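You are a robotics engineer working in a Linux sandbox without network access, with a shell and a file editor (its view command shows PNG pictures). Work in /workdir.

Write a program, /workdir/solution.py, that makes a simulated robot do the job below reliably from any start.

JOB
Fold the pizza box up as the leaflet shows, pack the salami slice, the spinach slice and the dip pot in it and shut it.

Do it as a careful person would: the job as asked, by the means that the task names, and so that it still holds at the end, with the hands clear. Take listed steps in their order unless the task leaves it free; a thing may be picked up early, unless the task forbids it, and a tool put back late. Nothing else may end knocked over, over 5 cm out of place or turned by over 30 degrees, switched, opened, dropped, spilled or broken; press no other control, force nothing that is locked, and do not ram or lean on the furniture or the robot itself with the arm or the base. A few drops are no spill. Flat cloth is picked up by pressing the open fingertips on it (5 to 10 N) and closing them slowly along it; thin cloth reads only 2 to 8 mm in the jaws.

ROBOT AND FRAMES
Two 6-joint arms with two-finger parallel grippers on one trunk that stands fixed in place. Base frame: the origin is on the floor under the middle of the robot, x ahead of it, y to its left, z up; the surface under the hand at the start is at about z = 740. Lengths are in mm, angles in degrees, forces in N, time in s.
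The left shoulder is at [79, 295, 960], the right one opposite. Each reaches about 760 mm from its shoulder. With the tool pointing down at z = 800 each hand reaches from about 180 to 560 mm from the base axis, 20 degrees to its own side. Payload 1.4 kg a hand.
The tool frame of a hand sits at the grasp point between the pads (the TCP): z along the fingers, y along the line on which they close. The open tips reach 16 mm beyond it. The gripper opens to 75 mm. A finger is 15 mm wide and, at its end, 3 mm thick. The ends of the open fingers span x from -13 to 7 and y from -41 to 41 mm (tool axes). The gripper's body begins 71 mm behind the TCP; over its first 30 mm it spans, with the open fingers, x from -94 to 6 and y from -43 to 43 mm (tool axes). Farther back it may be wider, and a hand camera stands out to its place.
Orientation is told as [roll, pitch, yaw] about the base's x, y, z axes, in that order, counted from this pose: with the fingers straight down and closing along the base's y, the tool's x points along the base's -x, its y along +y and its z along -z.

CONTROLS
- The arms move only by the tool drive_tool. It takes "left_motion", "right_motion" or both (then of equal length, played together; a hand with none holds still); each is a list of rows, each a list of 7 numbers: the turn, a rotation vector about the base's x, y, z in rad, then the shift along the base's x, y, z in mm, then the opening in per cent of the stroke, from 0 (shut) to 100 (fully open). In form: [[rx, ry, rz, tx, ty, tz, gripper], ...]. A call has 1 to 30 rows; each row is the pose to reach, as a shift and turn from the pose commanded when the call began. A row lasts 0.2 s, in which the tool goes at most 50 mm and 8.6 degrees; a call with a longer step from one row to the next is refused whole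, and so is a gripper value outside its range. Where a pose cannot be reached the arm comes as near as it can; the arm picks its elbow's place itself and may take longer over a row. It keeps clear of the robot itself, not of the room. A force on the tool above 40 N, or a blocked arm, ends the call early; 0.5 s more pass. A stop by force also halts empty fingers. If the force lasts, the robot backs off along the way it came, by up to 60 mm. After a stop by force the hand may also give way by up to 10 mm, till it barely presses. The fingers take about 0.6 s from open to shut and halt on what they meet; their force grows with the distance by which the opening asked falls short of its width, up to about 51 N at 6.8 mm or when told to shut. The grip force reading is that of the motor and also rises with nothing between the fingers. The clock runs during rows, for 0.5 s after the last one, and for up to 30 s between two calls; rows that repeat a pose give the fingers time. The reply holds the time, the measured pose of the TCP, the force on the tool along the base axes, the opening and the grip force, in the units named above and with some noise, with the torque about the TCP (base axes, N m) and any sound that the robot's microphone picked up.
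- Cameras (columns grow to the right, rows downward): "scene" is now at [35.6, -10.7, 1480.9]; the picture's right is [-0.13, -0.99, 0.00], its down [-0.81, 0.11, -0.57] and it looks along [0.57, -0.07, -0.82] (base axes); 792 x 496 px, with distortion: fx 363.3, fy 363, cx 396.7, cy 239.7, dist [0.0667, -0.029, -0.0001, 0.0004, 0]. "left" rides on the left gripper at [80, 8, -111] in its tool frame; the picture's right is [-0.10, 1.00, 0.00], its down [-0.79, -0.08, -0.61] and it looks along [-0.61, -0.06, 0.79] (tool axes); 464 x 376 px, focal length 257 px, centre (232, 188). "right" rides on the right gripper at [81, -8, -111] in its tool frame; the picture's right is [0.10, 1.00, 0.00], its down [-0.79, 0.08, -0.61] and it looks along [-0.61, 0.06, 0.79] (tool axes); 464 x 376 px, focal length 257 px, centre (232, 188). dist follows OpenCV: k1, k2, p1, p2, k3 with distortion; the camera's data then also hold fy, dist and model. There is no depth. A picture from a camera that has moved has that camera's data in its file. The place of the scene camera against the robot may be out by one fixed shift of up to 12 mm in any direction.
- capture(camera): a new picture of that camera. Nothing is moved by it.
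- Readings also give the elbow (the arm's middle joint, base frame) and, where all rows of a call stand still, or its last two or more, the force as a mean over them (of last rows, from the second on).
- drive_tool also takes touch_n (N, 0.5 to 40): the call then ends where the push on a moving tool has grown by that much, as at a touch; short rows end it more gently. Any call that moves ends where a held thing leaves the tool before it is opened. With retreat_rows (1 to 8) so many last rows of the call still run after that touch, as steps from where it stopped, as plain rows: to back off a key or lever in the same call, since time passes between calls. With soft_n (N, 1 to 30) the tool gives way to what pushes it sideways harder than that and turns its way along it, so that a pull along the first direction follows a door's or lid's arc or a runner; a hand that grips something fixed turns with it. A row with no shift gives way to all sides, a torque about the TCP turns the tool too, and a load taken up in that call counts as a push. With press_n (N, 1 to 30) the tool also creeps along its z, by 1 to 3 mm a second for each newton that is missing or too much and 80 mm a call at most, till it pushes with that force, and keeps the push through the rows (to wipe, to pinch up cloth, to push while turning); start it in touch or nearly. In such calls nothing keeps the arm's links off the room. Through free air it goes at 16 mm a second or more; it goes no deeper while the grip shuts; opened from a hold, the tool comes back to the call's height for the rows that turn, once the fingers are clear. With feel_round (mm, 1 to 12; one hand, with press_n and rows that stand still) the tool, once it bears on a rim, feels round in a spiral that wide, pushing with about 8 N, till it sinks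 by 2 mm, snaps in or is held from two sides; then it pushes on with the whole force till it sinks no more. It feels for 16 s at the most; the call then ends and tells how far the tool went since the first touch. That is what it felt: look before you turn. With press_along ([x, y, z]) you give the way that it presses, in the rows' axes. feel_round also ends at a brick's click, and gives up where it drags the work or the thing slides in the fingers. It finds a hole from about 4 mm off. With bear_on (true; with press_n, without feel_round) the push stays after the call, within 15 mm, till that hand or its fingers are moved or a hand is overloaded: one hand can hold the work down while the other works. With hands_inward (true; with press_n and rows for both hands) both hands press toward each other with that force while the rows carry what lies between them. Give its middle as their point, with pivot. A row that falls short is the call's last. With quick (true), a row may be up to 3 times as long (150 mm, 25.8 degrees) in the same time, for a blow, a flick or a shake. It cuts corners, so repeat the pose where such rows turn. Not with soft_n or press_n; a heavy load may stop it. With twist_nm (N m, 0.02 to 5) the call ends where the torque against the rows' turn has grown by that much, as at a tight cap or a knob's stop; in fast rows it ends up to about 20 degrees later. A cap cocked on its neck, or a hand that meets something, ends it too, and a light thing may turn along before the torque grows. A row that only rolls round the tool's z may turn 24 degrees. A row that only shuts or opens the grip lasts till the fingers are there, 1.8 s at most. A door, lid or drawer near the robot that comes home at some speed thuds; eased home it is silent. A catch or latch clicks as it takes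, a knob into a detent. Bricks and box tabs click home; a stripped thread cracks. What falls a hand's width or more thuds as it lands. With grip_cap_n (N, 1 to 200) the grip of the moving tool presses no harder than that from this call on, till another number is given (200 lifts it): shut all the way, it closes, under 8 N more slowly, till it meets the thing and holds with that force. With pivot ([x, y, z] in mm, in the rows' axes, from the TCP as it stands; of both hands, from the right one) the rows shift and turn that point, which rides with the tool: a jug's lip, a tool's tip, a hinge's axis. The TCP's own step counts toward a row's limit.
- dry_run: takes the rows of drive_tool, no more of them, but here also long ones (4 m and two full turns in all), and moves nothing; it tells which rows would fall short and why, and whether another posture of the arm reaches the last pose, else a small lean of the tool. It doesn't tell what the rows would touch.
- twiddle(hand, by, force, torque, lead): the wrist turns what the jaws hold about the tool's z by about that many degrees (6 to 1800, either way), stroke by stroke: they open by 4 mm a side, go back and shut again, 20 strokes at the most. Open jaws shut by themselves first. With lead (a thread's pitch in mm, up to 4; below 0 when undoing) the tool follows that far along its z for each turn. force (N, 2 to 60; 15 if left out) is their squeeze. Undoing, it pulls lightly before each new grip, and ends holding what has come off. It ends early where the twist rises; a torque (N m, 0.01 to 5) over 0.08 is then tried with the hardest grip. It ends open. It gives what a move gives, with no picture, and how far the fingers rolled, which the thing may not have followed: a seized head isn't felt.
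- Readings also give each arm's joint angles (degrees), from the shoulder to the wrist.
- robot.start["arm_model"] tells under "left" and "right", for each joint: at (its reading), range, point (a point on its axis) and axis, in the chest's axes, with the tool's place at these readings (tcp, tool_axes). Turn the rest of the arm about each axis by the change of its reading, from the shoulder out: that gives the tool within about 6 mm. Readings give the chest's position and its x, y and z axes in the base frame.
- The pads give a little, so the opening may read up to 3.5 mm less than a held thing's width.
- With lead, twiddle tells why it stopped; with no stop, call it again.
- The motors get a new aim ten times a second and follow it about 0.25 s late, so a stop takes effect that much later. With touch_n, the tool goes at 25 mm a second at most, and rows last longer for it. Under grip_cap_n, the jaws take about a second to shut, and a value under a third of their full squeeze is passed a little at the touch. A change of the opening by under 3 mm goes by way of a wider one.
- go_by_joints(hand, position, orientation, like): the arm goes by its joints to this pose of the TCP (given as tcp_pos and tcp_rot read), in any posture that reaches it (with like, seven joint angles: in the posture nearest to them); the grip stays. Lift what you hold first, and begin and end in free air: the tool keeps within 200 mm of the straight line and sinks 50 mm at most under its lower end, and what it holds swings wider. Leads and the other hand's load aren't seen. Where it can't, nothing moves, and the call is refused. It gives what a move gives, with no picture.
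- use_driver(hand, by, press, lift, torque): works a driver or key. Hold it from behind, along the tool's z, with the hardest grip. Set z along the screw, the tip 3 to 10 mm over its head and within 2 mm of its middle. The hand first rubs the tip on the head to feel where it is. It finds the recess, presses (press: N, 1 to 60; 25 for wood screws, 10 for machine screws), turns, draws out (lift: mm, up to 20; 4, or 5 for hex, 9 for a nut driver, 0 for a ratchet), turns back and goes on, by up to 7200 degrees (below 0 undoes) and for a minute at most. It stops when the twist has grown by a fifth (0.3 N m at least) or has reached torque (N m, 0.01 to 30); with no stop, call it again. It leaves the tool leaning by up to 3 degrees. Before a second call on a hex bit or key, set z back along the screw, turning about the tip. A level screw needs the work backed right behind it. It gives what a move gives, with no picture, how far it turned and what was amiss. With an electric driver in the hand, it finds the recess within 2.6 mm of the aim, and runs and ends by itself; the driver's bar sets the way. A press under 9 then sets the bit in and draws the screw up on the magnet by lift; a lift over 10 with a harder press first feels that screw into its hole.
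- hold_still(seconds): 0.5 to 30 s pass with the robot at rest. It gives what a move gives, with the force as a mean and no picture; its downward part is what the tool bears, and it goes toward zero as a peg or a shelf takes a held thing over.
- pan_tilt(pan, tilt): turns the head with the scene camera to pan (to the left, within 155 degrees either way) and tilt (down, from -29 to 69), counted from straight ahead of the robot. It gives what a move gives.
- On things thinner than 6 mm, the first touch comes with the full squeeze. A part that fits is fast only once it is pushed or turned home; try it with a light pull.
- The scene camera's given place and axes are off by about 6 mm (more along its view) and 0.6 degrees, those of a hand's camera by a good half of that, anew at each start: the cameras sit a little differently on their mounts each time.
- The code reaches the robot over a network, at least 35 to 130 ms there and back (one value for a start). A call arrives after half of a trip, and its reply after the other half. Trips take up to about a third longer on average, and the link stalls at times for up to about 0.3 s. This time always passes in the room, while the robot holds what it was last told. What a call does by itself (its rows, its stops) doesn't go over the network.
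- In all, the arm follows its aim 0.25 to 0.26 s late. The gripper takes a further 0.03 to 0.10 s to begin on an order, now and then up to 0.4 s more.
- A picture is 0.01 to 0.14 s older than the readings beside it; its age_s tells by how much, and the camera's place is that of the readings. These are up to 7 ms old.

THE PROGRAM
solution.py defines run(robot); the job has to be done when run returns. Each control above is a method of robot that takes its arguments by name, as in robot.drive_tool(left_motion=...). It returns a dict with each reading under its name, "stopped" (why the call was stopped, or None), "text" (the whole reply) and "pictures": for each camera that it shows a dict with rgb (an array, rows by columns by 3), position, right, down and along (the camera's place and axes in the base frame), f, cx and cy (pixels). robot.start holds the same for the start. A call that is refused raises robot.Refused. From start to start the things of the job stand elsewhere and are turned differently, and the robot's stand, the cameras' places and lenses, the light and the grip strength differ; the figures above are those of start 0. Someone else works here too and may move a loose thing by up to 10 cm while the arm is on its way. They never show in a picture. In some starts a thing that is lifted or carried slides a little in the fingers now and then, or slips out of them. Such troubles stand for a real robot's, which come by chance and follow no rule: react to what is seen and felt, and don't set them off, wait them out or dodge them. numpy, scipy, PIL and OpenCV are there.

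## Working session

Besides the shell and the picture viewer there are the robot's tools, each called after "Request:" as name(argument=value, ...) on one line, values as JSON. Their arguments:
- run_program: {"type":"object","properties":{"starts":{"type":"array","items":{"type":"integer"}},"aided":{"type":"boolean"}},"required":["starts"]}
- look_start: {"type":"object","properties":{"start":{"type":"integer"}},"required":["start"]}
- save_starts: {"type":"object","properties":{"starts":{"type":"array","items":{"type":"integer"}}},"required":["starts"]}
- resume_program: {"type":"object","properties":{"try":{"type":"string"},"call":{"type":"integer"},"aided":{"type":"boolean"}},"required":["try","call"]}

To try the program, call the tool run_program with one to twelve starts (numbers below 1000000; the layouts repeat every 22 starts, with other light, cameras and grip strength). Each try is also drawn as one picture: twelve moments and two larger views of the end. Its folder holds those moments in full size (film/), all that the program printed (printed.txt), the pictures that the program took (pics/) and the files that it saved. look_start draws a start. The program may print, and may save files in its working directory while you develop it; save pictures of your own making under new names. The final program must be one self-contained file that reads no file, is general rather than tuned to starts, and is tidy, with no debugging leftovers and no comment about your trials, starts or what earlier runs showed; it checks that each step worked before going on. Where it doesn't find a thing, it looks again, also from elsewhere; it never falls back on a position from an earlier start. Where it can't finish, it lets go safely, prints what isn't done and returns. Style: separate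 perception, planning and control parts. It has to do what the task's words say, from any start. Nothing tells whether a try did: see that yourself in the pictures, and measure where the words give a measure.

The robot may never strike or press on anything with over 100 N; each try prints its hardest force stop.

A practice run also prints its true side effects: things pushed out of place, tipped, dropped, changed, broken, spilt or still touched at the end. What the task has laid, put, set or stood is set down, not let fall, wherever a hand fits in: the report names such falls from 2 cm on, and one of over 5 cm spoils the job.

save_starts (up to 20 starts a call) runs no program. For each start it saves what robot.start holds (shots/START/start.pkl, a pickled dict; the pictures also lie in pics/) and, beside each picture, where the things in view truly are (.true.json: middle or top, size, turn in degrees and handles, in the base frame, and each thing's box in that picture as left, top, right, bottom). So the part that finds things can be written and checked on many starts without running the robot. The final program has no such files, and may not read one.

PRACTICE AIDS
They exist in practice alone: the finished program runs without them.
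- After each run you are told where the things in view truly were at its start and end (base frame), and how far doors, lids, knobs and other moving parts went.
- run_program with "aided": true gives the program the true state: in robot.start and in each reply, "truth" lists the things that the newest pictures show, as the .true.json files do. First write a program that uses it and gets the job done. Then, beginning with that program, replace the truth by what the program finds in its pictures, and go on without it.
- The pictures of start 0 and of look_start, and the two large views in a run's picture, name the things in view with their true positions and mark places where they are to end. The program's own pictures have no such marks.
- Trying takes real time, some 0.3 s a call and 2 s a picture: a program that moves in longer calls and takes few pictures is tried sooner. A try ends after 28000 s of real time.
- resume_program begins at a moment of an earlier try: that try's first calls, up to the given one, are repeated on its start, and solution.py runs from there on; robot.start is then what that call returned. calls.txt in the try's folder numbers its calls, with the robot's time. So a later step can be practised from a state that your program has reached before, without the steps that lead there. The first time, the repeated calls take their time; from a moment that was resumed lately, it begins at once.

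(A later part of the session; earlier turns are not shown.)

```bash
cd /workdir; cat src/b_see.py
```

```text
# =====================================================================================
# Perception
# =====================================================================================

def ramp(values, none, full):
    return np.clip((values - none) / (full - none), 0, 1)


class View:
    """A hand camera's picture and that camera's pose (x right, y down, z ahead)."""

    def __init__(self, picture, hand, motors, gaps):
        self.hand, self.motors, self.gaps = hand, motors, gaps
        self.camera = pose(np.column_stack([picture[axis] for axis in ("right", "down", "along")]), picture["position"])
        self.focus, self.centre = picture["f"], np.array([picture["cx"], picture["cy"]]) - 0.5
        rgb = cv2.GaussianBlur(np.asarray(picture["rgb"], np.float32), (0, 0), 0.6)
        grey_gripper = np.median(rgb[-32:-4, 150:-150], axis=(0, 1)) * [1, 1, 0.96]
        self.rgb = (rgb * grey_gripper.mean() / grey_gripper / 185).astype(np.float32)
        red, green, blue = np.moveaxis(self.rgb + 0.005, -1, 0)
        self.grey = ramp(blue / red, 0.73, 0.89)
        self.white = self.grey * ramp(blue, 0.36, 0.52)
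        self.wood = red * ramp(green / red, 0.66, 0.74) * ramp(blue / red, 0.85, 0.75) * ramp(blue / green, 0.6, 0.7)
        self.paleness = (blue - 0.45 * red) / 0.4
        self.free = np.ones(red.shape, np.float32)

    def project(self, points, where=np.eye(4)):
        """Pixels of points given in the frame `where`; far outside the picture if behind the camera."""
        local = carry(invert(self.camera) @ where, points)
        return self.centre + self.focus * local[..., :2] / np.maximum(local[..., 2:], 1)

    def rays(self, pixels, where=np.eye(4)):
        """The camera's place and the rays through pixels, in the frame `where`."""
        camera, flat = invert(where) @ self.camera, (pixels - self.centre) / self.focus
        return camera[:3, 3], flat @ camera[:3, :2].T + camera[:3, 2]

    def land(self, pixels, height):
        """Where the rays through pixels meet a level plane."""
        eye, rays = self.rays(pixels)
        return eye + rays * (height - eye[2]) / np.minimum(rays[..., 2:], -0.01)

    @staticmethod
    def read(image, pixels):
        shape, pixels = pixels.shape[:-1], np.clip(pixels, -9, 9999).astype(np.float32)
        pixels = pixels.reshape(-1, shape[-1], 2)
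        return cv2.remap(image, pixels, None, cv2.INTER_LINEAR).reshape(shape + image.shape[2:])

    def shows(self, pixels):
        return self.read(self.free, pixels) > 0.99

    def hide(self, points):
        """Leaves out the part of the picture that a convex thing covers."""
        points = points[carry(invert(self.camera), points)[:, 2] > 15]
        if len(points) > 2:
            hull = cv2.convexHull(self.project(points).astype(np.int32))
            cv2.fillConvexPoly(self.free, hull, 0)
            cv2.polylines(self.free, [hull], True, 0, 6)

    def hide_balls(self, middles, radii):
        for middle, radius in zip(middles, radii):
            self.hide(middle + (radius + 4) * unit(grid(*[[-1, -0.3, 0.3, 1]] * 3)))

    def hide_hand(self, tip, gap):
        finger = np.array([(x, y, z) for x, z, back in ((6, 0, 3), (-6, 0, 3), (6, -72, 25), (-80, -82, 25))
                           for y in (0, back)], float)
        for side in (-1, 1):
            self.hide(carry(tip, (finger + gap / 2 * Y) * [1, side, 1]))
        self.hide(carry(tip, grid([-94, 8], [-gap / 2 - 45, gap / 2 + 45], [-66, -140])))


def find_fingertips(views, expected):
    """Pixels of the two open fingertips, which stay dark while the background changes from view to view."""
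    zoom, span = 4, 30
    brightest, found = np.max([view.rgb[..., 0] for view in views], 0), []
    for middle in expected:
        pixels = middle + grid(*[np.arange(-span, span, 1 / zoom)] * 2)[:, ::-1].reshape(2 * span * zoom, -1, 2)
        patch = View.read(brightest, pixels)
        finger = np.percentile(patch, 10)
        around = cv2.dilate(cv2.blur(patch, (9, 9)), np.ones((31, 31)))
        dark = (patch < (finger + around) / 2) & (patch < 0.75) | (around < 1.5 * finger)
        _, labels, sizes, _ = cv2.connectedComponentsWithStats(dark.astype(np.uint8))
        if len(sizes) < 2:
            return None
        blob = pixels[labels == 1 + sizes[1:, cv2.CC_STAT_AREA].argmax()]
        found.append(blob[:50 * zoom ** 2].mean(0))
    return np.array(found)


class Outline:
    """The points at which a view should show a white face of the box ending, with probes to either side."""

    def __init__(self, view, box, reach):
        self.reach, frames = reach, box.frames()
        eye, _ = view.rays(view.centre, box.where)
        self.panel = np.repeat(np.arange(len(PANELS)), [2 * len(panel.rim) for panel in PANELS.values()])
        self.flat = np.vstack([panel.rim + s * CARD / 2 * UP for panel in PANELS.values() for s in (1, -1)])
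        ways = np.vstack([panel.rim_way @ frames[name][:3, :3].T for name, panel in PANELS.items() for _ in (1, -1)])
        points = self.points(box)
        across = unit(np.cross(ways, points - eye))
        seen = [box.meet(eye, points + step * across - eye) for step in (reach, 0.25, -0.25, -reach)]
        whites = np.array([white for _, white in seen])
        keep = (whites[0] == whites[1]) & (np.abs(whites[1] - whites[2]) == 1) & (whites[2] == whites[3])
        nearest = np.minimum(seen[1][0], seen[2][0])
        keep &= np.abs(nearest - 1) < 0.03
        keep &= np.abs((ways * unit(points - eye)).sum(1)) < 0.93
        self.inward = (across * np.where(whites[0], 1, -1)[:, None])[keep]
        self.panel, self.flat, self.ways = self.panel[keep], self.flat[keep], ways[keep]

    def points(self, box):
        moves = np.array(list(box.frames().values()))[self.panel]
        return (moves[:, :3, :3] @ self.flat[..., None])[..., 0] + moves[:, :3, 3]

    def match(self, view, box, span):
        """For each point: whether it shows, whether an edge is found within `span` pixels, where, and its normal."""
        points = self.points(box)
        pixels = view.project(points, box.where)
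        normals = unit((view.project(points + self.ways, box.where) - pixels)[:, ::-1] * [1, -1] + 1e-9)
        normals *= np.sign(((view.project(points + self.inward, box.where) - pixels) * normals).sum(1))[:, None]
        steps = np.arange(-span - 3, span + 3.1, 0.5)
        lines = pixels[:, None] + steps[:, None] * normals[:, None]
        pale, white, shown = view.read(view.paleness, lines), view.read(view.white, lines), view.shows(lines)
        rise = pale[:, 8:-4] - pale[:, 4:-8]
        likely = rise * white[:, 12:] * (1.2 - np.minimum(white[:, 3:-9], white[:, :-12])) * shown[:, 12:] * shown[:, :-12]
        likely *= 1 - 0.4 * (steps[6:-6] / span) ** 2
        rows, best = np.arange(len(points)), np.clip(likely.argmax(1), 2, rise.shape[1] - 3)
        best += np.argmax([rise[rows, best + k] for k in (-1, 0, 1)], 0) - 1
        before, peak, after = (rise[rows, best + k] for k in (-1, 0, 1))
        offset = steps[6:-6][best] + np.clip(0.25 * (after - before) / np.maximum(2 * peak - before - after, 1e-4), -0.5, 0.5)
        shows = shown[:, len(steps) // 2 - 6] & shown[:, len(steps) // 2 + 6]
        return shows, shows & (likely.max(1) > 0.08), pixels + offset[:, None] * normals, normals


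def search_shape(probes, around, spans, step, doubt=0.3):
    """The place near `around` (within spans of x, y and yaw) at which a shape shows best, and its score.
    Each probe is a view, an image that is bright on the shape, points on its rim and steps into it."""
    moves = grid(*(np.arange(-(span // size), span // size + 1) * size for span, size in zip(spans, (step, step, step / 2.5))))
    places = around @ on_table(*moves.T, -TABLE)
    scores = -((moves / np.maximum(spans, 1)) ** 2).sum(1)
    for view, image, rim, inward in probes:
        for part in np.array_split(np.arange(len(places)), 1 + len(places) // 1000):
            inside, outside = (view.project(rim + sense * inward, places[part]) for sense in (1, -1))
            contrast = view.read(image, inside) - view.read(image, outside)
            scores[part] += ((contrast - doubt) * view.shows(inside) * view.shows(outside)).sum(1)
    return places[scores.argmax()], scores.max()


def search_place(views, box, span, swing):
    """The box shifted by up to `span` and turned by up to `swing` to where its outline fits best."""
    step, probes = max(span / 16, 3.0), []
    for view in views:
        outline = Outline(view, box, step if step > 3 else 1.5)
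        some = slice(None, None, int(step / 2))
        probes.append((view, view.white, outline.points(box)[some], outline.reach * outline.inward[some]))
    return replace(box, where=search_shape(probes, box.where, (span, span, swing), step)[0])


def likeness(views, boxes, moving=PANELS):
    """How well each of some boxes, which differ in the `moving` panels, covers what looks like card."""
    swept = np.vstack([carry(box.where, box.cloud(moving)) for box in boxes])
    scores = np.zeros(len(boxes))
    for view in views:
        area = np.zeros_like(view.free)
        cv2.fillConvexPoly(area, cv2.convexHull(np.clip(view.project(swept), -999, 1999).astype(np.int32)), 1)
        rows, columns = np.nonzero(area * view.free)
        stride = 1 + len(rows) // 5000
        rows, columns = rows[::stride], columns[::stride]
        pixels, card = np.column_stack([columns, rows]), (0.75 * view.grey + 0.25 * view.white)[rows, columns] - 0.6
        behind, still = boxes[0].meet(*view.rays(pixels, boxes[0].where), [name for name in PANELS if name not in moving])
        for index, box in enumerate(boxes):
            depth, white = box.meet(*view.rays(pixels, box.where), moving)
            scores[index] += card @ (np.where(depth < behind, white, still) > 0)
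    return scores


def search_angle(views, box, names):
    """The box with some creases at the one angle at which it looks most like the pictures."""
    moving = list(names)
    for other, panel in PANELS.items():
        moving += [other] * (panel.parent in moving and other not in moving)
    angles = np.arange(-10, 112, 2.5)
    boxes = [box.folded(dict.fromkeys(names, angle)) for angle in angles]
    return boxes[np.argmax(likeness(views, boxes, moving) - np.abs(angles - box.angles[names[0]]) / 5)]


def search_box(views, box, unknown):
    """The box with its unknown creases and, in turn with them, its place fitted to the pictures."""
    if len(unknown) > 1:
        box = search_angle(views, box, unknown)
    for _ in range(2):
        for name in unknown:
            box = search_angle(views, box, [name])
        box = search_place(views, box, 15, 5)
    return box


def fit_outline(view, guess, model, count):
    """Fits a model to the edges in a view, beginning with those of the box `guess`. `model` turns `count`
    parameters, which scatter about zero by one, into a camera pose and a box. Gives the parameters,
    their covariance, and how many outline points should show and how many fit."""
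    values, box = np.zeros(count), guess
    for span, widest in ((9, 60), (5, 5), (3, 3)):
        outline = Outline(view, box, 1.6)
        shows, found, edges, normals = outline.match(view, box, span)

        def misses(trial):
            view.camera, shape = model(trial)
            return ((view.project(outline.points(shape), shape.where) - edges) * normals).sum(1) * found

        slopes = np.column_stack([misses(values + 0.05 * way) for way in np.eye(count)])
        slopes = (slopes - misses(values)[:, None]) / 0.05
        for scale in np.geomspace(widest, max(span / 6, 0.6), 10):
            miss = misses(values)
            weights = 0.4 / (1 + (miss / scale) ** 2) ** 2
            sharpness = slopes.T @ (weights[:, None] * slopes) + np.eye(count)
            values -= np.linalg.solve(sharpness, slopes.T @ (weights * miss) + values)
        view.camera, box = model(values)
    return values, invert(sharpness), shows.sum(), (shows & found & (np.abs(misses(values)) < 1.6)).sum()


class Tracker:
    """One Gaussian belief about the box's place, its creases, and the errors of both arms and their cameras."""

    CREASES = [name for name in PANELS if name != "floor" and not name.endswith("tab")]
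    PLACE, ANGLES, ERRORS = slice(0, 3), slice(3, 17), {"left": slice(17, 32), "right": slice(32, 47)}
    FINGERTIPS = np.array([[4, -39.5, -1.5], [4, 39.5, -1.5]])

    def __init__(self):
        self.state = np.r_[350, np.zeros(46)]
        self.covariance = np.diag(np.r_[30, 30, 8, [0.3] * 14, Arm.ERROR_SPREADS, Arm.ERROR_SPREADS] ** 2)
        self.mounts, self.leaflet = {}, None
        self.calibrate_arms()

    @property
    def box(self):
        return self.box_at(self.state)

    def box_at(self, state):
        return Box(on_table(*state[self.PLACE])).folded(dict(zip(self.CREASES, state[self.ANGLES])))

    def camera_at(self, state, view):
        arm, errors = copy.copy(ARMS[view.hand]), state[self.ERRORS[view.hand]]
        arm.calibrate(errors)
        askew = about(self.FINGERTIPS.mean(0), from_vector(errors[12:]))
        return arm.forward(arm.from_motors(view.motors[view.hand])) @ askew @ self.mounts[view.hand]

    def calibrate_arms(self):
        for hand, arm in ARMS.items():
            arm.calibrate(self.state[self.ERRORS[hand]].copy())

    def find_mount(self, views):
        """Shifts a camera on its hand till the open fingertips show where they do in its first pictures."""
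        view = views[0]
        nominal = invert(IDEAL_ARMS[view.hand].forward(view.motors[view.hand])) @ view.camera

        def fingertips(by):
            view.camera = shift(by) @ nominal
            return view.project(self.FINGERTIPS)

        found = find_fingertips(views, fingertips(NOWHERE))
        by = NOWHERE if found is None else least_squares(lambda by: (fingertips(by) - found).ravel(), NOWHERE).x
        self.mounts[view.hand] = shift(by) @ nominal

    def prepare(self, view):
        """Places a view's camera and leaves the robot itself out of its picture."""
        view.camera, other = self.camera_at(self.state, view), ARMS[other_hand(view.hand)]
        view.free[:] = 1
        view.hide_hand(view.camera @ invert(self.mounts[view.hand]), view.gaps[view.hand])
        view.hide_balls(other.balls(other.from_motors(view.motors[other.name]), view.gaps[other.name]), other.radii)
        view.hide(grid(*np.linspace(*BEAM, 9).T))
        if self.leaflet is not None:
            view.hide(carry(self.leaflet, grid(np.linspace(-215, 215, 9), np.linspace(-4, 285, 9)) @ [X, LEAFLET_FACE]))
        return view

    def expect(self, box):
        angles = [box.angles[name] for name in self.CREASES]
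        self.state = np.r_[box.where[:2, 3], yaw_of(box.where), angles, self.state[self.ANGLES.stop:]]

    def loosen(self, by, unknown=()):
        """Allows for the box having shifted by about that much, and for creases having changed."""
        creases = [6.0 if name in unknown or PANELS[name].parent in unknown else by / 6 for name in self.CREASES]
        self.covariance = self.covariance + np.diag(np.r_[by, by, by / 3, creases, np.zeros(30)] ** 2)

    def update(self, view, guess):
        """Takes in a view if it bears out the guess. Gives None where it shows too little to tell."""
        root, target = np.linalg.cholesky(self.covariance), carry(view.camera, 250 * UP)

        def model(values):
            state = self.state + root @ values[6:]
            jitter = shift(0.5 * values[:3]) @ about(target, from_vector(0.18 * values[3:6]))
            return jitter @ self.camera_at(state, view), self.box_at(state)

        values, spread, shown, fitting = fit_outline(view, guess, model, len(self.state) + 6)
        if shown < 50:
            return None
        if fitting < 0.55 * shown:
            return False
        self.state, self.covariance = self.state + root @ values[6:], root @ spread[6:, 6:] @ root.T
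        self.calibrate_arms()
        return True

    def refine(self, view, by):
        """Takes in a close view of a box that may have shifted by a little; false if it is elsewhere."""
        self.loosen(by)
        self.prepare(view)
        return self.update(view, self.box if by < 3 else search_place([view], self.box, 2 * by, by / 2)) is not False

    def follow(self, views, unknown):
        """Finds the box near where it is expected, or else farther off, and the angles of the unknown creases."""
        before, state, covariance = self.box, self.state, self.covariance
        for span, swing in ((30, 9), (140, 50)):
            moved = search_place([self.prepare(view) for view in views], before, span, swing)
            starts = [moved] + [before] * bool(unknown and max(apart(moved.where, before.where)) > 8)
            guesses = [search_box(views, start, unknown) for start in starts]
            guess = guesses[likeness(views, guesses).argmax()]
            self.loosen(6, unknown)
            self.expect(guess)
            if sum(bool(self.update(self.prepare(view), self.box)) for view in views) >= 2:
                return True
            self.state, self.covariance = state, covariance
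            self.calibrate_arms()
        return False

    def find(self, views):
        """Finds the flat blank anywhere before the robot, and the arms' errors with it. Gives the views that fit."""
        self.expect(search_place([self.prepare(view) for view in views[::2]], Box(on_table(350, 50, 0)), 240, 180))
        return [view for view in views if self.update(view, search_place([self.prepare(view)], self.box, 60, 9))]


def rectangle(size, height, step):
    """Points on a level rectangle's rim, and steps into it."""
    rim, inward = [], []
    for across, along in ((X, Y), (-X, Y), (Y, X), (-Y, X)):
        half = np.r_[size[:2], 0] / 2
        for t in np.arange(step / 2 - half @ along, half @ along, step):
            rim.append(half * across + t * along + height * UP)
            inward.append(-across)
    return np.array(rim), np.array(inward)


def find_fixtures(views, box):
    """The table's near edge and the leaflet's foot (x along them, y away from the robot), and the board."""
    for view in views:
        for panel in PANELS.values():
            view.hide(carry(box.where, panel.corners))

    def locate(image, rim, inward, around, spans, doubt):
        for step, reach in ((16, 12), (4, 5)):
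            probes = [(view, image(view), rim, reach * inward) for view in views]
            around, score = search_shape(probes, around, spans, step, doubt)
            spans = np.minimum(spans, (24, 24, 8))
        return around if score > 4 else None

    edge = locate(lambda view: view.wood, grid(np.arange(-400, 600, 20), [0], [0]), Y, on_table(200, 0, -90), (0, 200, 80), 0.15)
    if edge is None:
        return None, None, None
    foot, side = grid(np.arange(-195, 196, 30), [0], [0]), np.arange(20, 150, 30)[:, None] * LEAFLET_FACE
    leaflet = locate(lambda view: view.white, np.vstack([foot, side - 210 * X, side + 210 * X]),
                     np.repeat([LEAFLET_FACE, X, -X], [len(foot), len(side), len(side)], 0), edge @ shift(400 * Y), (450, 160, 25), 0.3)
    board = locate(lambda view: -view.wood - view.white, *rectangle(BOARD, BOARD[2], 30),
                   on_table(600, -100, 0), (250, 320, 90), 0.15)
    return edge, leaflet, board


def food_images(view, name):
    """Where a picture has the colours of a food's top, and those that only this food has."""
    red, green, blue = np.moveaxis(view.rgb + 0.02, -1, 0)
    if name == "dip pot":
        label = ramp(green / red, 1.15, 1.35) * ramp(blue / red, 0.95, 1.1)
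        return label, label
    baked = ramp(blue / np.maximum(red, green), 0.57, 0.49)
    if name == "salami slice":
        return baked, ramp(green / red, 0.58, 0.48)
    leaves = ramp(green / red, 1.0, 1.15) * ramp(blue / red, 0.95, 0.8)
    return np.maximum(baked, leaves), leaves


def find_food(views, name, around, span, support):
    """The pose of a food's underside within `span` of `around`, or None. `support` tells how high things lie at a place."""
    size = FOODS[name]
    if name == "dip pot":
        inward = turn(UP, np.arange(0, 360, 15)) @ X
        rim, swing = size[2] * UP - 22 * inward, 0
    else:
        (rim, inward), swing = rectangle(size, size[2] - 4, 12), 90
    middle = grid([-8, 0, 8], np.linspace(-0.3, 0.3, 7) * size[1], [size[2]])
    images = [food_images(view, name) for view in views]
    for step, spans in ((8, (span, span, swing)), (2, (14, 14, swing / 12))):
        probes = [(view, top, rim, (3 + step / 2) * inward) for view, (top, _) in zip(views, images)]
        if step > 2:
            probes += [(view, own, middle + 25 * X, -25 * X) for view, (_, own) in zip(views, images)]
        around, score = search_shape(probes, on_table(*around[:2, 3], yaw_of(around), support(around)), spans, step, 0.2)
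    pixels = [view.project(middle, around) for view in views]
    marked = max((view.read(own, at) * view.shows(at)).mean() for view, (_, own), at in zip(views, images, pixels))
    return around if score > 5 and marked > 0.2 else None
```

```bash
cd /workdir; sed -n 1,360p src/c_plan.py
```

```text
# =====================================================================================
# Planning
# =====================================================================================

@dataclass
class Key:
    """A moment of a hand's way: where a fingertip is (finger -1 or 1 along the tool's y,
    0 for the middle), the tool's axes, the gap, the force that this tip exerts,
    and by how much the jaws are told to close beyond the gap."""
    point: np.ndarray
    axes: np.ndarray
    gap: float
    force: np.ndarray = field(default_factory=NOWHERE.copy)
    finger: int = 0
    squeeze: float = 0.0

    def tip(self):
        return pose(self.axes, self.point - self.axes[:, 1] * self.finger * self.gap / 2)

    def placed(self, where):
        axes = where[:3, :3]
        return replace(self, point=carry(where, self.point), axes=axes @ self.axes, force=axes @ self.force)

    def moved(self, by, **changes):
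        return replace(self, point=self.point + by, **changes)

    def but(self, **changes):
        return replace(self, **changes)

    def idle(self, above=0.0):
        return self.moved(above * UP, force=NOWHERE)

    def touchdown(self):
        """Comes down softly before the force builds up."""
        return [self.idle(2), self.idle(-2), self.idle(-3), *(self.but(force=self.force * t) for t in (0.25, 0.55, 1))]


class Flap:
    """How one hand folds up a panel whose neighbour lies flat on the table, in the box frame.

    The inner fingertip pins the neighbour down like the point of a compass. The outer finger takes
    the panel's edge along as the jaws close and the hand leans over. `slide` picks the place along
    the crease, `facing` the side of the camera and `tilt` a slant along the crease."""

    def __init__(self, name, facing, tilt, slide, lean=40.0):
        panel = PANELS[name]
        self.out, self.axis, self.length = panel.out, panel.axis, panel.length
        self.origin = panel.crease + slide * self.axis
        self.upright = frame(-UP * cosd(tilt) - facing * self.axis * sind(tilt), facing * self.axis)
        self.inner = -int(np.sign(self.upright[:, 1] @ self.out))
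        self.stiff = name.endswith("side")
        self.lean, self.press = lean, 18.0

    def key(self, inset, lean, gap, down=0.0, inward=0.0, squeeze=0.0):
        """The inner tip on the card, `inset` inside the crease."""
        point = self.origin - inset * self.out + (CARD / 2 + 3 * sind(max(lean, 0))) * UP
        return Key(point, turn(self.axis, lean) @ self.upright, gap, -down * UP - inward * self.out, self.inner, squeeze)

    def hover(self):
        return self.key(18, 0, STROKE).moved(85 * UP)

    def straddle(self):
        """The inner tip by the crease and the outer tip on the table beyond the flat panel's edge."""
        return self.key(6, -4, self.length + 11)

    def crimp(self):
        """Stages, each with its grip force, that squeeze the flat panel's edge and lift it by friction."""
        def keys(*leans):
            return [self.key(1, lean, self.length, 17, np.interp(lean, [-3, -1, 15, 30], [0, 3, 3, 0]), STROKE)
                    for lean in leans]

        press = self.straddle().but(force=-17 * UP).touchdown()
        rise = keys(7, 9, 11, 13, 16, *np.arange(20, self.lean + 1, 4))
        stages = [press, keys(*[-3] * 5), keys(-1), keys(1), keys(3, 5), rise]
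        return list(zip(stages, (8, 8, 17, 18, 21, 23) if self.stiff else (8, 8, 14, 14, 11, 11)))

    def reach(self, angle):
        """The jaws astride the panel that rests at `angle`."""
        return self.key(min(44, STROKE - 5 - self.length * cosd(angle)), -2, STROKE)

    def stroke(self, first, last):
        """Takes the panel from its rest on to `last`, or as far as it goes before its edge would have to slip."""
        inset = min(44, STROKE - 5 - self.length * cosd(first)) - 2
        by_edge, by_face, lean, depth = [], [], -2.0, None
        for angle in np.linspace(first, last, int((last - first) / 6) + 2):
            across, rise = inset + self.length * cosd(angle), self.length * sind(angle) - CARD
            depth = depth or rise * cosd(lean) - across * sind(lean)
            rolling = atand(rise, across) - np.degrees(np.arcsin(min(depth / np.hypot(across, rise), 1)))
            if rolling > self.lean + 1 and angle < self.lean + 62:
                break
            lean = min(max(lean, rolling, (angle - 80) / 40 * self.lean), self.lean)
            gap = across * cosd(lean) + rise * sind(lean) - 2
            if gap < 1:
                break
            if angle > lean + 90:
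                gap = (inset * sind(angle) + CARD * cosd(angle)) / sind(angle - lean)
            squeeze = np.interp(angle, [50, 70, 110], [14, 8, 1.5])
            (by_edge if angle < 105 else by_face).append(self.key(inset, lean, gap, self.press, 0, squeeze))
        touch = self.reach(first).but(force=-self.press * UP).touchdown()
        return [(touch + by_edge[:1] * 3 + by_edge, 9 if self.stiff else 7)] + [(by_face, 18)] * bool(by_face)

    def release(self, stroke):
        """Lets the panel spring back while the inner tip still holds the box."""
        last = stroke[-1]
        inset = (self.origin - last.point) @ self.out
        wide = min(inset + self.length + 8, STROKE)
        keys = [self.key(inset, *stage) for stage in np.linspace([self.lean, last.gap + 5, -last.force[2]], [0, wide, 8], 9)]
        return keys + [keys[-1].idle(), keys[-1].idle(15), keys[-1].idle(60), self.hover()]

    def outline(self):
        stroke = self.stroke(60, 160)[-1][0]
        return [self.hover(), self.straddle().but(force=-17 * UP), self.key(44, 0, STROKE, self.press),
                self.key(1, self.lean, self.length, 17), self.key(18, self.lean, 60, self.press, 3), stroke[2], stroke[-1]]


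class Roll(Flap):
    """Pushes the front wall up by the inner wall's raised edge, rolls that over the ears and pinches the two."""

    PINCHED = {"front wall": 90, "wall top": 58, "inner wall": 121,
               "left side": 88, "right side": 88, "left front ear": 90, "right front ear": 90}

    def __init__(self, facing, tilt, slide, rest):
        super().__init__("front wall", facing, tilt, slide)
        wall, top, inner = (rest[name] for name in ("front wall", "wall top", "inner wall"))
        if top + inner < 65:
            self.come = [self.at(-122, 70, -24, 0), self.at(-120, 8, -24, 0)]
            self.up = [self.at(-116, 0, -24, 0, 0, -1), self.at(-102, 0, -24, 0, 2, 0)]
            self.up += [self.under(angle, top + inner) for angle in np.linspace(0, 78, 14)]
            self.over = [self.upon(bend) for bend in np.linspace(38, 140, 14)]
            last = self.over[-1]
            tip = np.array([(self.origin - last.point) @ self.out, last.point[2] - CARD / 2])
            for t in np.linspace(0, 1, 9)[1:]:
                place = tip + ([8.5, 17] - tip) * [t, min(1, 1.5 * t)]
                self.over.append(self.at(*place, 0, last.gap + (10 - last.gap) * t, last.force[1] * (1 - t), -7))
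        else:
            touch = self.behind(wall, 12, -20, STROKE)
            self.come = [touch.moved(12 * self.out + 55 * UP), touch.moved(12 * self.out)]
            self.up = [touch, *sweep(self.behind, [(wall, 12, -20, STROKE, 0, 0), (90, 12, -20, STROKE, 6, 0)], 8)]
            self.over = sweep(self.behind, [(90, 12, -20, STROKE, 6, 0), (90, 12, -20, 42, 6, 0), (90, 14, -5, 40, 6, 5),
                                            (90, 24, 0, 34, 5, 10), (90, 34, 0, 20, 3, 10)])
        self.leave = [self.astride(12, 9), *(self.astride(14, gap) for gap in (24, 40, 56, 70, 70, 70)), self.astride(80, 70)]

    @staticmethod
    def way(angle):
        return np.array([-cosd(angle), sind(angle)])

    def section(self, wall, top, inner, along):
        """The inset and height of a point on the inner wall."""
        return 49 * self.way(wall) + 7 * self.way(wall + top) + along * self.way(wall + top + inner)

    def at(self, inset, height, lean, gap, inward=0.0, upward=0.0):
        return self.key(inset, lean, gap, -upward, inward).but(point=self.origin - inset * self.out + height * UP)

    def under(self, wall, raised):
        """Shut fingers push the rising walls on by the inner wall's edge."""
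        lean = np.interp(wall, [30, 78], [-24, -15])
        edge = self.section(wall, min(wall, 6), max(raised, 16 + min(wall, 14)), 47)
        return self.at(*(edge - 11 * self.way(90 + lean) - 7 * self.way(180 + lean)), lean, 0,
                       np.interp(wall, [0, 40, 78], [5, 3.5, 3]), np.interp(wall, [0, 15, 70], [0, 1.5, 0]))

    def upon(self, bend):
        """The inner fingertip bends the inner wall down and keeps the front wall upright by friction."""
        top = np.interp(bend, [38, 74, 180], [7, 16, 90])
        tip = self.section(84, top, bend - top, 37) - np.interp(bend, [35, 90], [4, 1.5]) * self.way(174 + bend)
        lever = tip - self.section(84, top, 0, 0)
        torques = [280, np.interp(bend - top, [16, 46, 140], [0, 240, 420])]
        force = np.linalg.solve([[tip[1], -tip[0]], [lever[1], -lever[0]]], torques)
        gap = max(0, tip[0] + np.interp(bend, [35, 100], [-25, 24]))
        return self.at(*tip, np.interp(bend, [35, 100], [-15, 0]), gap, *force)

    def behind(self, wall, below, lean, gap, inward=0.0, down=0.0):
        """The outer finger against the top of a front wall that has sprung back, its tip that far below it."""
        tip = 49 * self.way(wall) + 2 * self.way(wall - 90) - below * self.way(90 + lean)
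        return self.at(*tip, lean, gap, inward, -down).but(finger=-self.inner)

    def astride(self, height, gap, inward=0.0, upward=0.0):
        return self.at(3.5, height, 0, gap, inward, upward).but(finger=0)

    def seat(self, gap):
        """From a pinch of that width, the jaws ease off, slide down the two walls and close again."""
        wide = np.clip(gap + 6, 16, 30)
        return [*(self.astride(height, wide, 3, -10) for height in (28, 24, 20, 16, 12, 12, 12, 12)),
                *[self.astride(12, 9, 1, -6)] * 6]

    def outline(self):
        return [self.come[0], *self.up[::5], *self.over[4::4], self.leave[-1], self.seat(0)[-1]]


def pointing(heading, tilt, roll):
    """Tool axes: fingers down, slanted by `tilt` toward `heading`; at no roll the camera trails."""
    return turn(UP, heading) @ turn(Y, -tilt) @ np.diag([-1.0, 1, -1]) @ turn(UP, roll)


class Ear:
    """The hand pinches an ear from above and turns about its crease, which keeps the side wall steady."""

    RADIUS, HEIGHT, SIDE = 33.0, 29.0, 84.0

    def __init__(self, name, facing, tilt, first, last):
        self.first, self.last = first, last
        sx, sy = np.sign(PANELS[name].crease[:2])
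        self.root = pose(turn(Y, sx * (90 - self.SIDE)), [91.5 * sx, 93.5 * sy, CARD / 2])
        self.sense, self.ahead = sx * sy, sy * Y
        self.upright = frame(self.ahead * sind(tilt) - UP * cosd(tilt), facing * self.ahead)
        self.radius = self.RADIUS + 4 * facing

    def key(self, angle, gap=None):
        key = Key(self.radius * self.ahead + self.HEIGHT * UP, self.upright, gap or CARD, squeeze=0 if gap else STROKE)
        return key.placed(self.root @ pose(turn(UP, self.sense * angle), NOWHERE))

    def hover(self):
        return self.key(self.first, 36).idle(50)

    def reach(self):
        return [self.key(self.first, gap) for gap in (36, 36, 24, 12)]

    def fold(self, first, last):
        return [self.key(angle) for angle in np.linspace(first, last, int(abs(last - first) / 7) + 2)]

    def leave(self):
        """Goes back with the ear to about its rest before opening."""
        rest = 0.66 * (self.last - 16)
        keys = [self.key(rest, gap) for gap in (8, 16, 24, 32, 32)]
        return self.fold(self.last, rest + 4) + keys + [keys[-1].idle(50)]

    def outline(self):
        return [self.hover(), *self.fold(self.first, self.last)[:-1:4], self.key(self.last), self.leave()[-1]]


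def sweep(key, stations, steps=4):
    """Keys made from values that run evenly from station to station."""
    return [key(*values) for a, b in zip(stations, stations[1:]) for values in np.linspace(a, b, steps + 1)[1:]]


def backward(angle):
    """The direction that rises by `angle` from the way in which the flat lid lies."""
    return cosd(angle) * Y + sind(angle) * UP


def lid_crease(wall):
    return PANELS["back wall"].crease + 49 * backward(wall)


class Raise:
    """Shut fingers wedge under the lid's end, run down the lid to its crease and push the stiff back wall up."""

    def __init__(self, facing, tilt):
        self.upright = Flap("back wall", facing, tilt, 0).upright
        behind = self.key(0, 0, 222, -7, -42)
        self.come = [behind.idle(60), behind]
        self.lift = sweep(self.key, [(0, 0, 215, -2, -42, 0, 0), (0, 0, 187, -1, -42, 0, 2), (0, 12, 186, 1, -42, 0, 2),
                                     (0, 30, 168, 3, -42, 0, 0), (0, 45, 150, 3, -48, 0, 0), (0, 62, 130, 3, -52, 0, 0),
                                     (0, 62, 9, 3, -52, 1, 0)])
        self.push = sweep(self.key, [(0, 62, 9, 3, -52, 4), (25, 50, 9, 3, -52, 6), (55, 45, 7, 3, -52, 6), (84, 42, 3, 3, -35, 6)])
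        self.leave = sweep(self.key, [(84, 42, 3, 3, -35, 3), (35, 40, 5, 3, -52, 0)])
        self.leave += [self.leave[-1].moved(by) for by in ([0, 30, -15], [0, 90, 0], [0, 130, 90])]

    def key(self, wall, lid, along, off, lean, push=0.0, forward=0.0):
        """The fingertips `along` the lid from its crease and `off` its middle plane."""
        outward = backward(wall + lid - 90)
        return Key(lid_crease(wall) + along * backward(wall + lid) + off * outward, turn(X, lean) @ self.upright, 0,
                   -push * outward - forward * Y)

    def outline(self):
        return [*self.come, *self.lift[11::4], *self.push[3::4], self.leave[-1]]


class Shut:
    """The fingers' slanted edges push the back wall upright, then roll over its top so that the hand lowers the lid."""

    def __init__(self, tilt):
        self.tilt = tilt
        near = self.key(34, 42, 0, 0, 6)
        self.come = [near.moved([0, 80, 80]), near.moved([0, 40, 5])]
        self.lower = [near, *sweep(self.key, [(36, 42, 0, 0), (65, 55, 4, 1), (90, 80, 7, 3), (90, 98, 7, 5), (87, 98, 0, 0)])]
        self.enter = sweep(self.key, [(87, 98, 0, 0), (87, 113, 0, 2)])
        self.home = sweep(self.key, [(87, 113, 0, 2), (87, 126, 0, 5)])
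        self.leave = sweep(self.key, [(87, 126, 0, 0, 1.5), (87, 100, 0, 0, 1.5), (87, 90, 0, 0, 30)], 6)
        self.leave.append(self.leave[-1].idle(60))

    def key(self, wall, slope, forward, down, off=CARD / 2):
        axes = frame(X * sind(self.tilt) - backward(slope) * cosd(self.tilt), backward(slope - 90))
        corner = lid_crease(wall) + backward(wall) + off * backward(wall - 90)
        return Key(corner + axes @ [9, 0, 10], axes, 0, -forward * Y - down * UP)

    def outline(self):
        return [self.come[0], *self.lower[:13:4], self.enter[-1], self.leave[-1], self.home[-1]]

    @staticmethod
    def stops():
        """Ways for the other hand to keep the box from sliding ahead."""
        return [Key(np.array([0, -103, 38.0]), turn(X, lean) @ Flap("front wall", facing, tilt, 0).upright, 0)
                for facing in (1, -1) for tilt in range(-30, 31, 10) for lean in (48, 56)]

    @staticmethod
    def tuck(stop):
        """From its stop, that hand presses the lid's flap in, follows it down, and backs off."""
        def keys(force, *places):
            return [stop.but(point=np.array([0.0, y, z]), force=force * Y) for y, z in places]

        return (keys(0, (-125, 45), (-125, 90), (-95, 90)) + keys(2, (-78, 90)),
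                keys(2, (-82, 84), (-82, 77), (-82, 70), (-82, 63)), keys(0, (-100, 66), (-150, 100)))


def box_distance(points, low, high):
    outside = np.maximum(low - points, points - high)
    return np.linalg.norm(np.maximum(outside, 0), axis=-1) + np.minimum(outside.max(-1), 0)


def clearance(middles, radii, obstacles):
    """The least distance from each set of balls to obstacles given as rows of x, y, z and radius."""
    if not len(obstacles):
        return np.full(middles.shape[:-2], np.inf)
    distances = (cdist(middles.reshape(-1, 3), obstacles[:, :3]) - obstacles[:, 3]).min(1)
    return (distances.reshape(middles.shape[:-1]) - radii).min(-1)


def obstacles_of(middles, radii=0.0):
    return np.concatenate([middles, (middles[..., 0] * 0 + radii)[..., None]], -1).reshape(-1, 4)


def postures(arm, keys, where):
    """Joint angles, motor aims and gaps for keys given in the frame `where` (or in each of many frames)."""
    q = arm.joints(where[..., None, :, :] @ np.array([key.tip() for key in keys]))
    forces = np.array([key.force for key in keys]) @ np.swapaxes(where[..., :3, :3], -1, -2)
    return q, arm.aim(q, forces, carry(where, [key.point for key in keys])), np.array([key.gap for key in keys])


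def bulk(arm, q, aim, gap):
    """The arm's balls where it is, and where the robot's own collision check takes it to be."""
    return np.stack([arm.balls(q, gap), IDEAL_ARMS[arm.name].balls(aim, np.minimum(gap + 20, STROKE))])


class Room:
    """What the arms and the box have to keep clear of. Loose things are blocks: their underside's pose and their size."""

    def __init__(self):
        self.leaflet = self.table_edge = None
        self.things, self.level = {}, TABLE

    def around(self, name):
        """The room as it is for a hand that picks this thing up."""
        room = copy.copy(self)
        room.things = {other: self.things[other] for other in FOODS if other in self.things and other != name}
        room.level = TABLE + BOARD[2]
        return room

    @staticmethod
    def trunk(points):
        distance = box_distance(points, *BEAM)
        for arm in ARMS.values():
            distance = np.minimum(distance, box_distance(points, arm.base - [10, 10, 70], arm.base + 10) - 45)
        return distance

    def fixtures(self, points):
        """The distance to the loose things, and to the leaflet as a wedge behind its foot."""
        if self.leaflet is None:
            return np.inf
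```

```bash
cd /workdir; sed -n 361,700p src/c_plan.py
```

```text
        x, y, z = np.moveaxis(carry(invert(self.leaflet), points), -1, 0)
        faces = np.stack([z * LEAFLET_FACE[1] - y * LEAFLET_FACE[2], z - 265, np.abs(x) - 210], -1)
        distance = box_distance(faces, -np.inf, 0)
        for where, size in self.things.values():
            distance = np.minimum(distance, box_distance(carry(invert(where), points), -size / [2, 2, 1], size / [2, 2, 1]))
        return distance

    def margin(self, arm, q, aim, gap, others=()):
        """The least of the joints' slack in degrees and half the clearance in mm, for each posture."""
        margins = np.minimum(arm.slack(aim), arm.slack(q - arm.offsets))
        some = margins > 0
        if some.any():
            both = bulk(arm, q[some], aim[some], np.broadcast_to(gap, some.shape)[some])
            clear = np.minimum(self.trunk(both).min(0), self.fixtures(both[0]) - 6) - arm.radii
            clear[:, 6:] = np.minimum(clear[:, 6:], (both[0, ..., 2] - self.level - arm.radii)[:, 6:] * 2)
            clear = np.minimum(clear.min(-1), clearance(both, arm.radii, others).min(0) - 3)
            margins[some] = np.minimum(margins[some], clear / 2)
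        return margins

    def margins(self, hand, keys, places, others=()):
        """The margin at each key, for each of the frames in which the keys may be given."""
        return self.margin(ARMS[hand], *postures(ARMS[hand], keys, places), others)

    def rate(self, hand, keys, places, others=()):
        """The margin along a way, for each of the frames in which it may be given."""
        arm = ARMS[hand]
        margins = arm.slack(arm.joints(places[:, None] @ np.array([key.tip() for key in keys]))).min(-1)
        some = margins > 0
        if some.any():
            q, aim, gaps = postures(arm, keys, places[some])
            smooth = np.abs(np.diff(q[..., 5], axis=-1)).max(-1, initial=0) < 120
            margins[some] = np.where(smooth, self.margin(arm, q, aim, gaps, others).min(-1), -50)
        return margins

    def space(self, cloud, needs, places):
        """How far, at each place, the box's points keep from what is about, and `needs` lie on the table."""
        points = carry(places, cloud)
        free = np.minimum(self.fixtures(points), self.trunk(points))
        free = np.minimum(free, carry(invert(self.table_edge), points)[..., 1] + 110)
        return np.minimum(free.min(-1), carry(invert(self.table_edge) @ places, needs)[..., 1].min(-1))

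    def route(self, arm, start, goal, gap, others):
        """A way by the joints through free air, above the table's things and clear of `others`."""
        def margins(q):
            over = (arm.balls(q, gap)[..., 2] - TABLE - 45 - arm.radii).min(-1)
            return np.minimum(self.margin(arm, q, arm.aim(q), gap, others), over / 2)

        def fill(corners):
            legs = []
            for a, b in zip(corners, corners[1:]):
                tips = arm.forward(np.linspace(a, b, 9))
                way = np.linalg.norm(np.diff(tips[:, :3, 3], axis=0), axis=1).max() * 8
                spin = np.linalg.norm(to_vector(tips[1:, :3, :3] @ np.swapaxes(tips[:-1, :3, :3], 1, 2)), axis=1).max() * 8
                legs.append(np.linspace(a, b, int(max(way / 30, spin / 7)) + 2)[1:])
            return np.vstack(legs)

        def raised(q, by):
            return q + np.array([0, -0.6, -0.4, min(1, (80 - q[3]) / by), 0, 0]) * by

        enough = min(8, margins(np.array([start, goal])).min() - 0.5)
        middle = (start + goal) / 2
        detours = [[], [raised(middle, 10)], [raised(start, 12), raised(goal, 12)],
                   [raised(start, 30), raised(goal, 30)], [raised(start, 15), PARKED, raised(goal, 15)]]
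        dice = np.random.default_rng(0)
        detours += [[raised(middle, 20) + dice.normal(0, 20, 6)] for _ in range(60)]
        best = (-np.inf, None)
        for detour in detours:
            way = fill([start, *detour, goal])
            best = max(best, (margins(way).min(), way), key=lambda pair: pair[0])
            if best[0] >= enough:
                break
        return best[1]


PARKED = np.array([0, -20, 100, 70, 90, 0.0])
AMPLE, GOOD, ENOUGH = 10.0, 4.0, 1.5
BEARING = np.array([(-60, -70, 0), (60, -70, 0), (-60, 70, 0), (60, 70, 0), (0, 250, 0.0)])


@dataclass
class Option:
    """One way to do a step: the hand, its move, some keys that outline it, and how unwelcome it is."""
    hand: str
    move: object
    keys: list
    cost: float = 0.0
    holds: tuple = ()
    margin: float = -np.inf

    def score(self, margin=None):
        margin = self.margin if margin is None else margin
        return np.clip(margin, -10, AMPLE) - self.cost - 10 * (margin < GOOD) - 20 * (margin < ENOUGH)


@dataclass
class Task:
    """All ways to do a step. Each help is a choice of keys for the other hand, with the part of the move's
    outline during which it is there. The box takes up `cloud`, and `needs` have to lie on the table."""
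    options: list
    cloud: np.ndarray
    helps: list = ()
    needs: np.ndarray = field(default_factory=BEARING.copy)


def cloud_of(*boxes):
    return np.unique((np.vstack([box.cloud() for box in boxes]) / 2).round() * 2, axis=0)


def standing(*boxes):
    """Points on those parts of the box that stand up from the table, in the box frame."""
    points = cloud_of(*boxes)
    return points[points[:, 2] > 12]


def hand_room(hand, keys, points, first=6):
    """How far the hand, from its ball number `first` on, keeps from points at each key."""
    shape = ARMS[hand].shape[first:]
    middles = np.array([carry(key.tip(), shape[:, :3] + key.gap * shape[:, 4:] * Y) for key in keys])
    return clearance(middles, shape[:, 3], obstacles_of(points))


def clear_of(points, keys):
    return [key for key, room in zip(keys, hand_room("left", keys, points, 0)) if room > 12]


def floor_holds(force, rows, *boxes):
    """Ways for shut fingertips to press on the box's floor, clear of its walls."""
    return clear_of(standing(*boxes), [
        Key(spot, pointing(heading, tilt, roll), 0, -force * UP) for spot in grid((-50, 0, 50), rows, [CARD])
        for heading in range(0, 360, 45) for tilt in (8, 20, 32, 44) for roll in (-90, -45, 0, 45, 90, 180)])


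def options_for(moves, walls=()):
    """Either hand's options from pairs of a move and its cost, leaving out those that touch the walls."""
    options = [Option(hand, move, move.outline(), cost) for move, cost in moves for hand in HANDS]
    return [option for option in options if not len(walls) or hand_room(option.hand, option.keys, walls).min() > 4]


def flap_task(box, name):
    stiff = name.endswith("side")
    slides = [0] if name == "inner wall" else (-50, 0, 50) if stiff else (-25, 0, 25)
    moves = [(Flap(name, facing, tilt, slide, lean), abs(tilt) * 0.4 + abs(slide) * 0.05 + (40 - lean) * 0.4)
             for facing in (1, -1) for tilt in (-16, -8, 0, 8, 16) for slide in slides for lean in (40, 30)[:2 - stiff]]
    panel = PANELS[name]
    beyond = [panel.crease + (panel.length + 3) * panel.out + slide * panel.axis for slide in slides]
    return Task(options_for(moves, standing(box.folded({name: 0}))), cloud_of(box), needs=np.vstack([BEARING, beyond]))


def ear_task(box, name, last):
    """Where no hand can turn far enough at once, a part of the fold will do for a start."""
    first = box.angles[name]
    ends = [(last, 0)] + [(end, 12 - end / 20) for end in (75, 110) if end > 2 * first + 40]
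    moves = [(Ear(name, facing, tilt, first, end), abs(tilt) * 0.2 + cost)
             for facing in (1, -1) for tilt in range(-30, 31, 10) for end, cost in ends]
    holds = floor_holds(12, (-45, 0, 45), *(box.folded({name: angle}) for angle in (0, 90, last)))
    return Task(options_for(moves), cloud_of(box), [(holds, slice(None))])


def roll_task(box):
    moves = [(Roll(facing, tilt, slide, box.angles), abs(tilt) * 0.15 + abs(slide) * 0.03)
             for facing in (1, -1) for tilt in range(-20, 21, 10) for slide in (-35, 0, 35)]
    holds = floor_holds(16, (15, 40, 65), box, box.folded({"front wall": 84, "wall top": 30, "inner wall": 66}))
    axes = [pointing(heading, tilt, roll) for heading in range(0, 360, 30) for tilt in (8, 16, 24) for roll in range(-180, 180, 15)]
    presses = [Key(np.array([x, -91, 54.0]), each, 0, -25 * UP) for x in (-72, -55, 55, 72) for each in axes if abs(each[0, 0]) < 0.6]
    return Task(options_for(moves), cloud_of(box), [(holds, slice(None)), (presses, slice(-1, None))],
                np.vstack([BEARING, [(-35, -210, 0), (35, -210, 0)]]))


def raise_task(box):
    moves = [(Raise(facing, tilt), abs(tilt) * 0.2) for facing in (1, -1) for tilt in range(-30, 31, 10)]
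    stages = [box.folded({"back wall": wall, "lid": lid}) for wall, lid in ((0, 0), (0, 20), (0, 45), (84, 42))]
    return Task(options_for(moves), cloud_of(*stages), [(floor_holds(14, (-20, 0, 20), stages[-1]), slice(None))])


def shut_task(box):
    moves = [(Shut(tilt), abs(tilt) * 0.2) for tilt in range(-30, 31, 10)]
    return Task(options_for(moves), cloud_of(box), [(Shut.stops(), slice(-1))], BEARING[:4] * 1.4)


def best_hold(room, hand, keys, where, others):
    """The best of the other hand's keys, and its margin."""
    margins = np.minimum(room.margins(hand, keys, where, others), room.margins(hand, [key.idle(70) for key in keys], where))
    best = np.argmax(np.minimum(margins, AMPLE + 2) - [5 * np.hypot(*key.axes[:2, 2]) for key in keys])
    return keys[best], margins[best]


def choose(room, task, where):
    """The best option for the box as it lies, with the other hand's holds."""
    options = [replace(option, margin=room.rate(option.hand, option.keys, where[None])[0]) for option in task.options]
    options.sort(key=Option.score, reverse=True)
    best = replace(options[0], margin=-np.inf)
    for option in options[:10]:
        if option.score() > best.score() and option.margin > 0:
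            arm = ARMS[option.hand]
            for keys, part in task.helps:
                swept = obstacles_of(bulk(arm, *postures(arm, option.keys[part], where)), arm.radii)
                hold, margin = best_hold(room, other_hand(option.hand), keys, where, swept)
                option.holds, option.margin = (*option.holds, hold), min(option.margin, margin)
            best = max(best, option, key=Option.score)
    return best


def slide_path(start, goal):
    return np.array([between(start, goal, share) for share in np.linspace(0, 1, 9)])


def find_station(room, box, task, later):
    """A place for the box at which the task can be done well, and if possible the later ones too."""
    def ratings(task, places):
        return np.max([option.score(room.rate(option.hand, option.keys, places)) for option in task.options], 0)

    places = on_table(*grid(np.arange(270, 600, 20), np.arange(-260, 300, 20), np.arange(0, 360, 10)).T)
    moves = invert(box.where) @ places
    effort = np.hypot(moves[:, 0, 3], moves[:, 1, 3]) / 150 + np.abs(yaw_of(moves)) / 40
    near = np.argsort(effort)[:9000]
    space = room.space(task.cloud[::4], task.needs, places[near])
    free = np.nonzero(space > min(12, np.sort(space)[-60]))[0][:700]
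    places, scores = places[near[free]], np.minimum(space[free], 30) / 6 - effort[near[free]]
    scores += ratings(task, places)
    best = np.argsort(-scores)[:150]
    places, scores = places[best], scores[best]
    for other, weight in zip(later, (0.12, 0.05)):
        scores += weight * (ratings(other, places) - 30 * (room.space(other.cloud[::4], other.needs, places) < 8))
    found = []
    while len(found) < 12 and scores.max() > -100:
        place = places[scores.argmax()]
        way = room.space(box.cloud(), BEARING[:4] / 2, slide_path(box.where, place))
        if way.min() > min(way[0], 0) - 3:
            found.append((choose(room, task, place).margin, place))
            if found[-1][0] > GOOD + 3:
                break
        offsets = invert(place) @ places
        scores[scores.argmax()] = -np.inf
        scores -= 3 * (np.hypot(offsets[:, 0, 3], offsets[:, 1, 3]) + 2 * np.abs(yaw_of(offsets)) < 50)
    return max(found, key=lambda pair: pair[0], default=(-np.inf, None))


def plan_slide(room, box, goal):
    """A hand, its hold on the box, and as much of the way to the goal as it can take the box.
    The jaws pinch a side that stands, or else two spread fingertips press on the floor."""
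    path = slide_path(box.where, goal)
    cloud, keys = box.cloud(), []
    for side in ("left side", "right side"):
        if box.angles[side] > 70:
            flaps = [Flap(side, facing, tilt, slide) for facing in (1, -1) for tilt in range(-24, 25, 12) for slide in (-40, 0, 40)]
            slant = turn(PANELS[side].axis, box.angles[side] - 90)
            keys += clear_of(cloud[cloud[:, 2] > 66], [Key(flap.origin + slant @ (30 * UP), slant @ flap.upright, 24, squeeze=STROKE)
                                                       for flap in flaps])
    keys = keys or clear_of(standing(box), [
        Key(spot, pointing(heading, tilt, 0), 60, -10 * UP) for spot in grid((-45, 0, 45), (-45, 0, 45), [CARD])
        for heading in range(0, 360, 20) for tilt in (-15, 0, 15, 30)])
    choices = []
    for hand in HANDS:
        margins = np.minimum(room.margins(hand, keys, path), room.margins(hand, [key.idle(70) for key in keys], path))
        margins = np.minimum.accumulate(margins)
        for key, column in zip(keys, margins.T):
            count = int((column > GOOD).sum())
            choices.append((8 * count + min(column[count - 1], AMPLE) - 8 * np.hypot(*key.axes[:2, 2]), count, hand, key))
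    _, count, hand, key = max(choices, key=lambda choice: choice[0])
    return hand, key, path[:count]


def block_points(where, size):
    return carry(where, grid(*(np.linspace(-0.5, 0.5, 7) * side for side in size[:2]), [size[2]]))


class Carry:
    """A food is gripped across its width, carried level just over the wall and set down in its place in the box."""

    SLOTS = {"dip pot": [(0, 62)], "slice": [(-42, -18), (42, -18)]}
    HEIGHT = 72.0

    def __init__(self, name, grasp, slot):
        self.grasp, self.slot = grasp, slot
        self.down = grasp.placed(slot)
        self.open = self.down.but(gap=FOODS[name][0] + 8, squeeze=0)

    def outline(self):
        return [self.open, self.open.idle(self.HEIGHT)]

    def way(self, hand, food, box):
        """From over the food to over its place, turning only about the vertical."""
        arm, ends = ARMS[hand], [self.grasp.placed(food), self.down.placed(box)]
        ends = [key.idle(TABLE + self.HEIGHT - key.point[2]) for key in ends]
        keys = []
        for tip in arm.forward(np.linspace(*(arm.joints(key.tip()) for key in ends), 14)):
            spin = tip[:3, :3] @ ends[0].axes.T
            yaw = atand(spin[1, 0] - spin[0, 1], spin[0, 0] + spin[1, 1])
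            keys.append(ends[0].but(point=np.r_[tip[:2, 3], TABLE + self.HEIGHT], axes=turn(UP, yaw) @ ends[0].axes))
        return keys


def pack_task(room, box, name, packed):
    """Grips that reach a food where it lies, each with the free places in the box at which the hand fits."""
    (where, size), round_ = room.things[name], name == "dip pot"
    slots = Carry.SLOTS[name if round_ else "slice"]
    slots = [slot for slot in slots if all(np.hypot(*(other[:2, 3] - slot)) > 42 for other in packed.values())] or slots
    ways = grid(range(0, 360, 15 if round_ else 180), range(-24, 57, 8), (0, -8, 8, -16, 16), [0] if round_ else (0, -15, 15))
    grasps = [Key(np.array([0, along, 3 + 37 * abs(sind(lean)) + 4 * abs(sind(tilt))]),
                  turn(UP, 90 + heading) @ turn(X, lean) @ pointing(0, tilt, 0), size[0], squeeze=STROKE)
              for heading, tilt, lean, along in ways]
    costs, options = np.abs(ways) @ [0, 0.08, 0.3, 0.15], []
    for hand in HANDS:
        margins = np.min([room.around(name).margins(hand, [grasp.idle(above).but(gap=STROKE) for grasp in grasps], where)
                          for above in (0, 60)], 0)
        scores = Option(hand, None, [], costs).score(margins)
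        for index in np.argsort(-scores)[:4 if round_ else 12]:
            for slot, yaw in itertools.product(slots, range(0, 360, 20 if round_ else 180)):
                move = Carry(name, grasps[index], pose(turn(UP, yaw), [*slot, CARD]))
                if margins[index] > ENOUGH and hand_room(hand, [move.open, move.open.idle(35), move.open.idle(70)], standing(box)).min() > 0:
                    options.append(Option(hand, move, move.outline(), AMPLE - scores[index]))
    return Task(options, cloud_of(box), needs=BEARING[:4] * 1.4)


def viewpoint(room, target, earlier, postures_now, obstacles):
    """A hand and its joint angles for a look at a point from afar, from another direction than the earlier looks."""
    ray = unit([-0.36, 0, 0.93])
    keys = [Key(target - axes @ (distance * ray + [80, 0, -127]), axes, STROKE) for distance in (290, 350)
            for heading in range(0, 360, 30) for tilt in (5, 20, 35) for roll in range(0, 360, 30)
            for axes in [pointing(heading, tilt, roll)] if (axes @ ray)[2] < -0.6]
    rays = np.array([key.axes @ ray for key in keys])
    scores = -rays[:, 2] * (5 if earlier else 25)
    for view in earlier:
        scores -= 30 * ramp(rays @ unit(target - view.camera[:3, 3]), cosd(45), 1)
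    behind = target + rays * (TABLE - target[2] - 40) / rays[:, 2:]
    scores -= 8 * ramp(carry(invert(room.leaflet), behind)[:, 1], -80, 0)
    choices = []
    for hand, arm in ARMS.items():
        q, aim, gaps = postures(arm, keys, np.eye(4))
        margins = room.margin(arm, q, aim, gaps, obstacles[hand])
        total = scores + 5 * np.minimum(margins, 8) - np.abs(q - postures_now[hand]).max(-1) / 20
        choices.append((total.max(), hand, q[total.argmax()]))
    return max(choices, key=lambda choice: choice[0])[1:]
```

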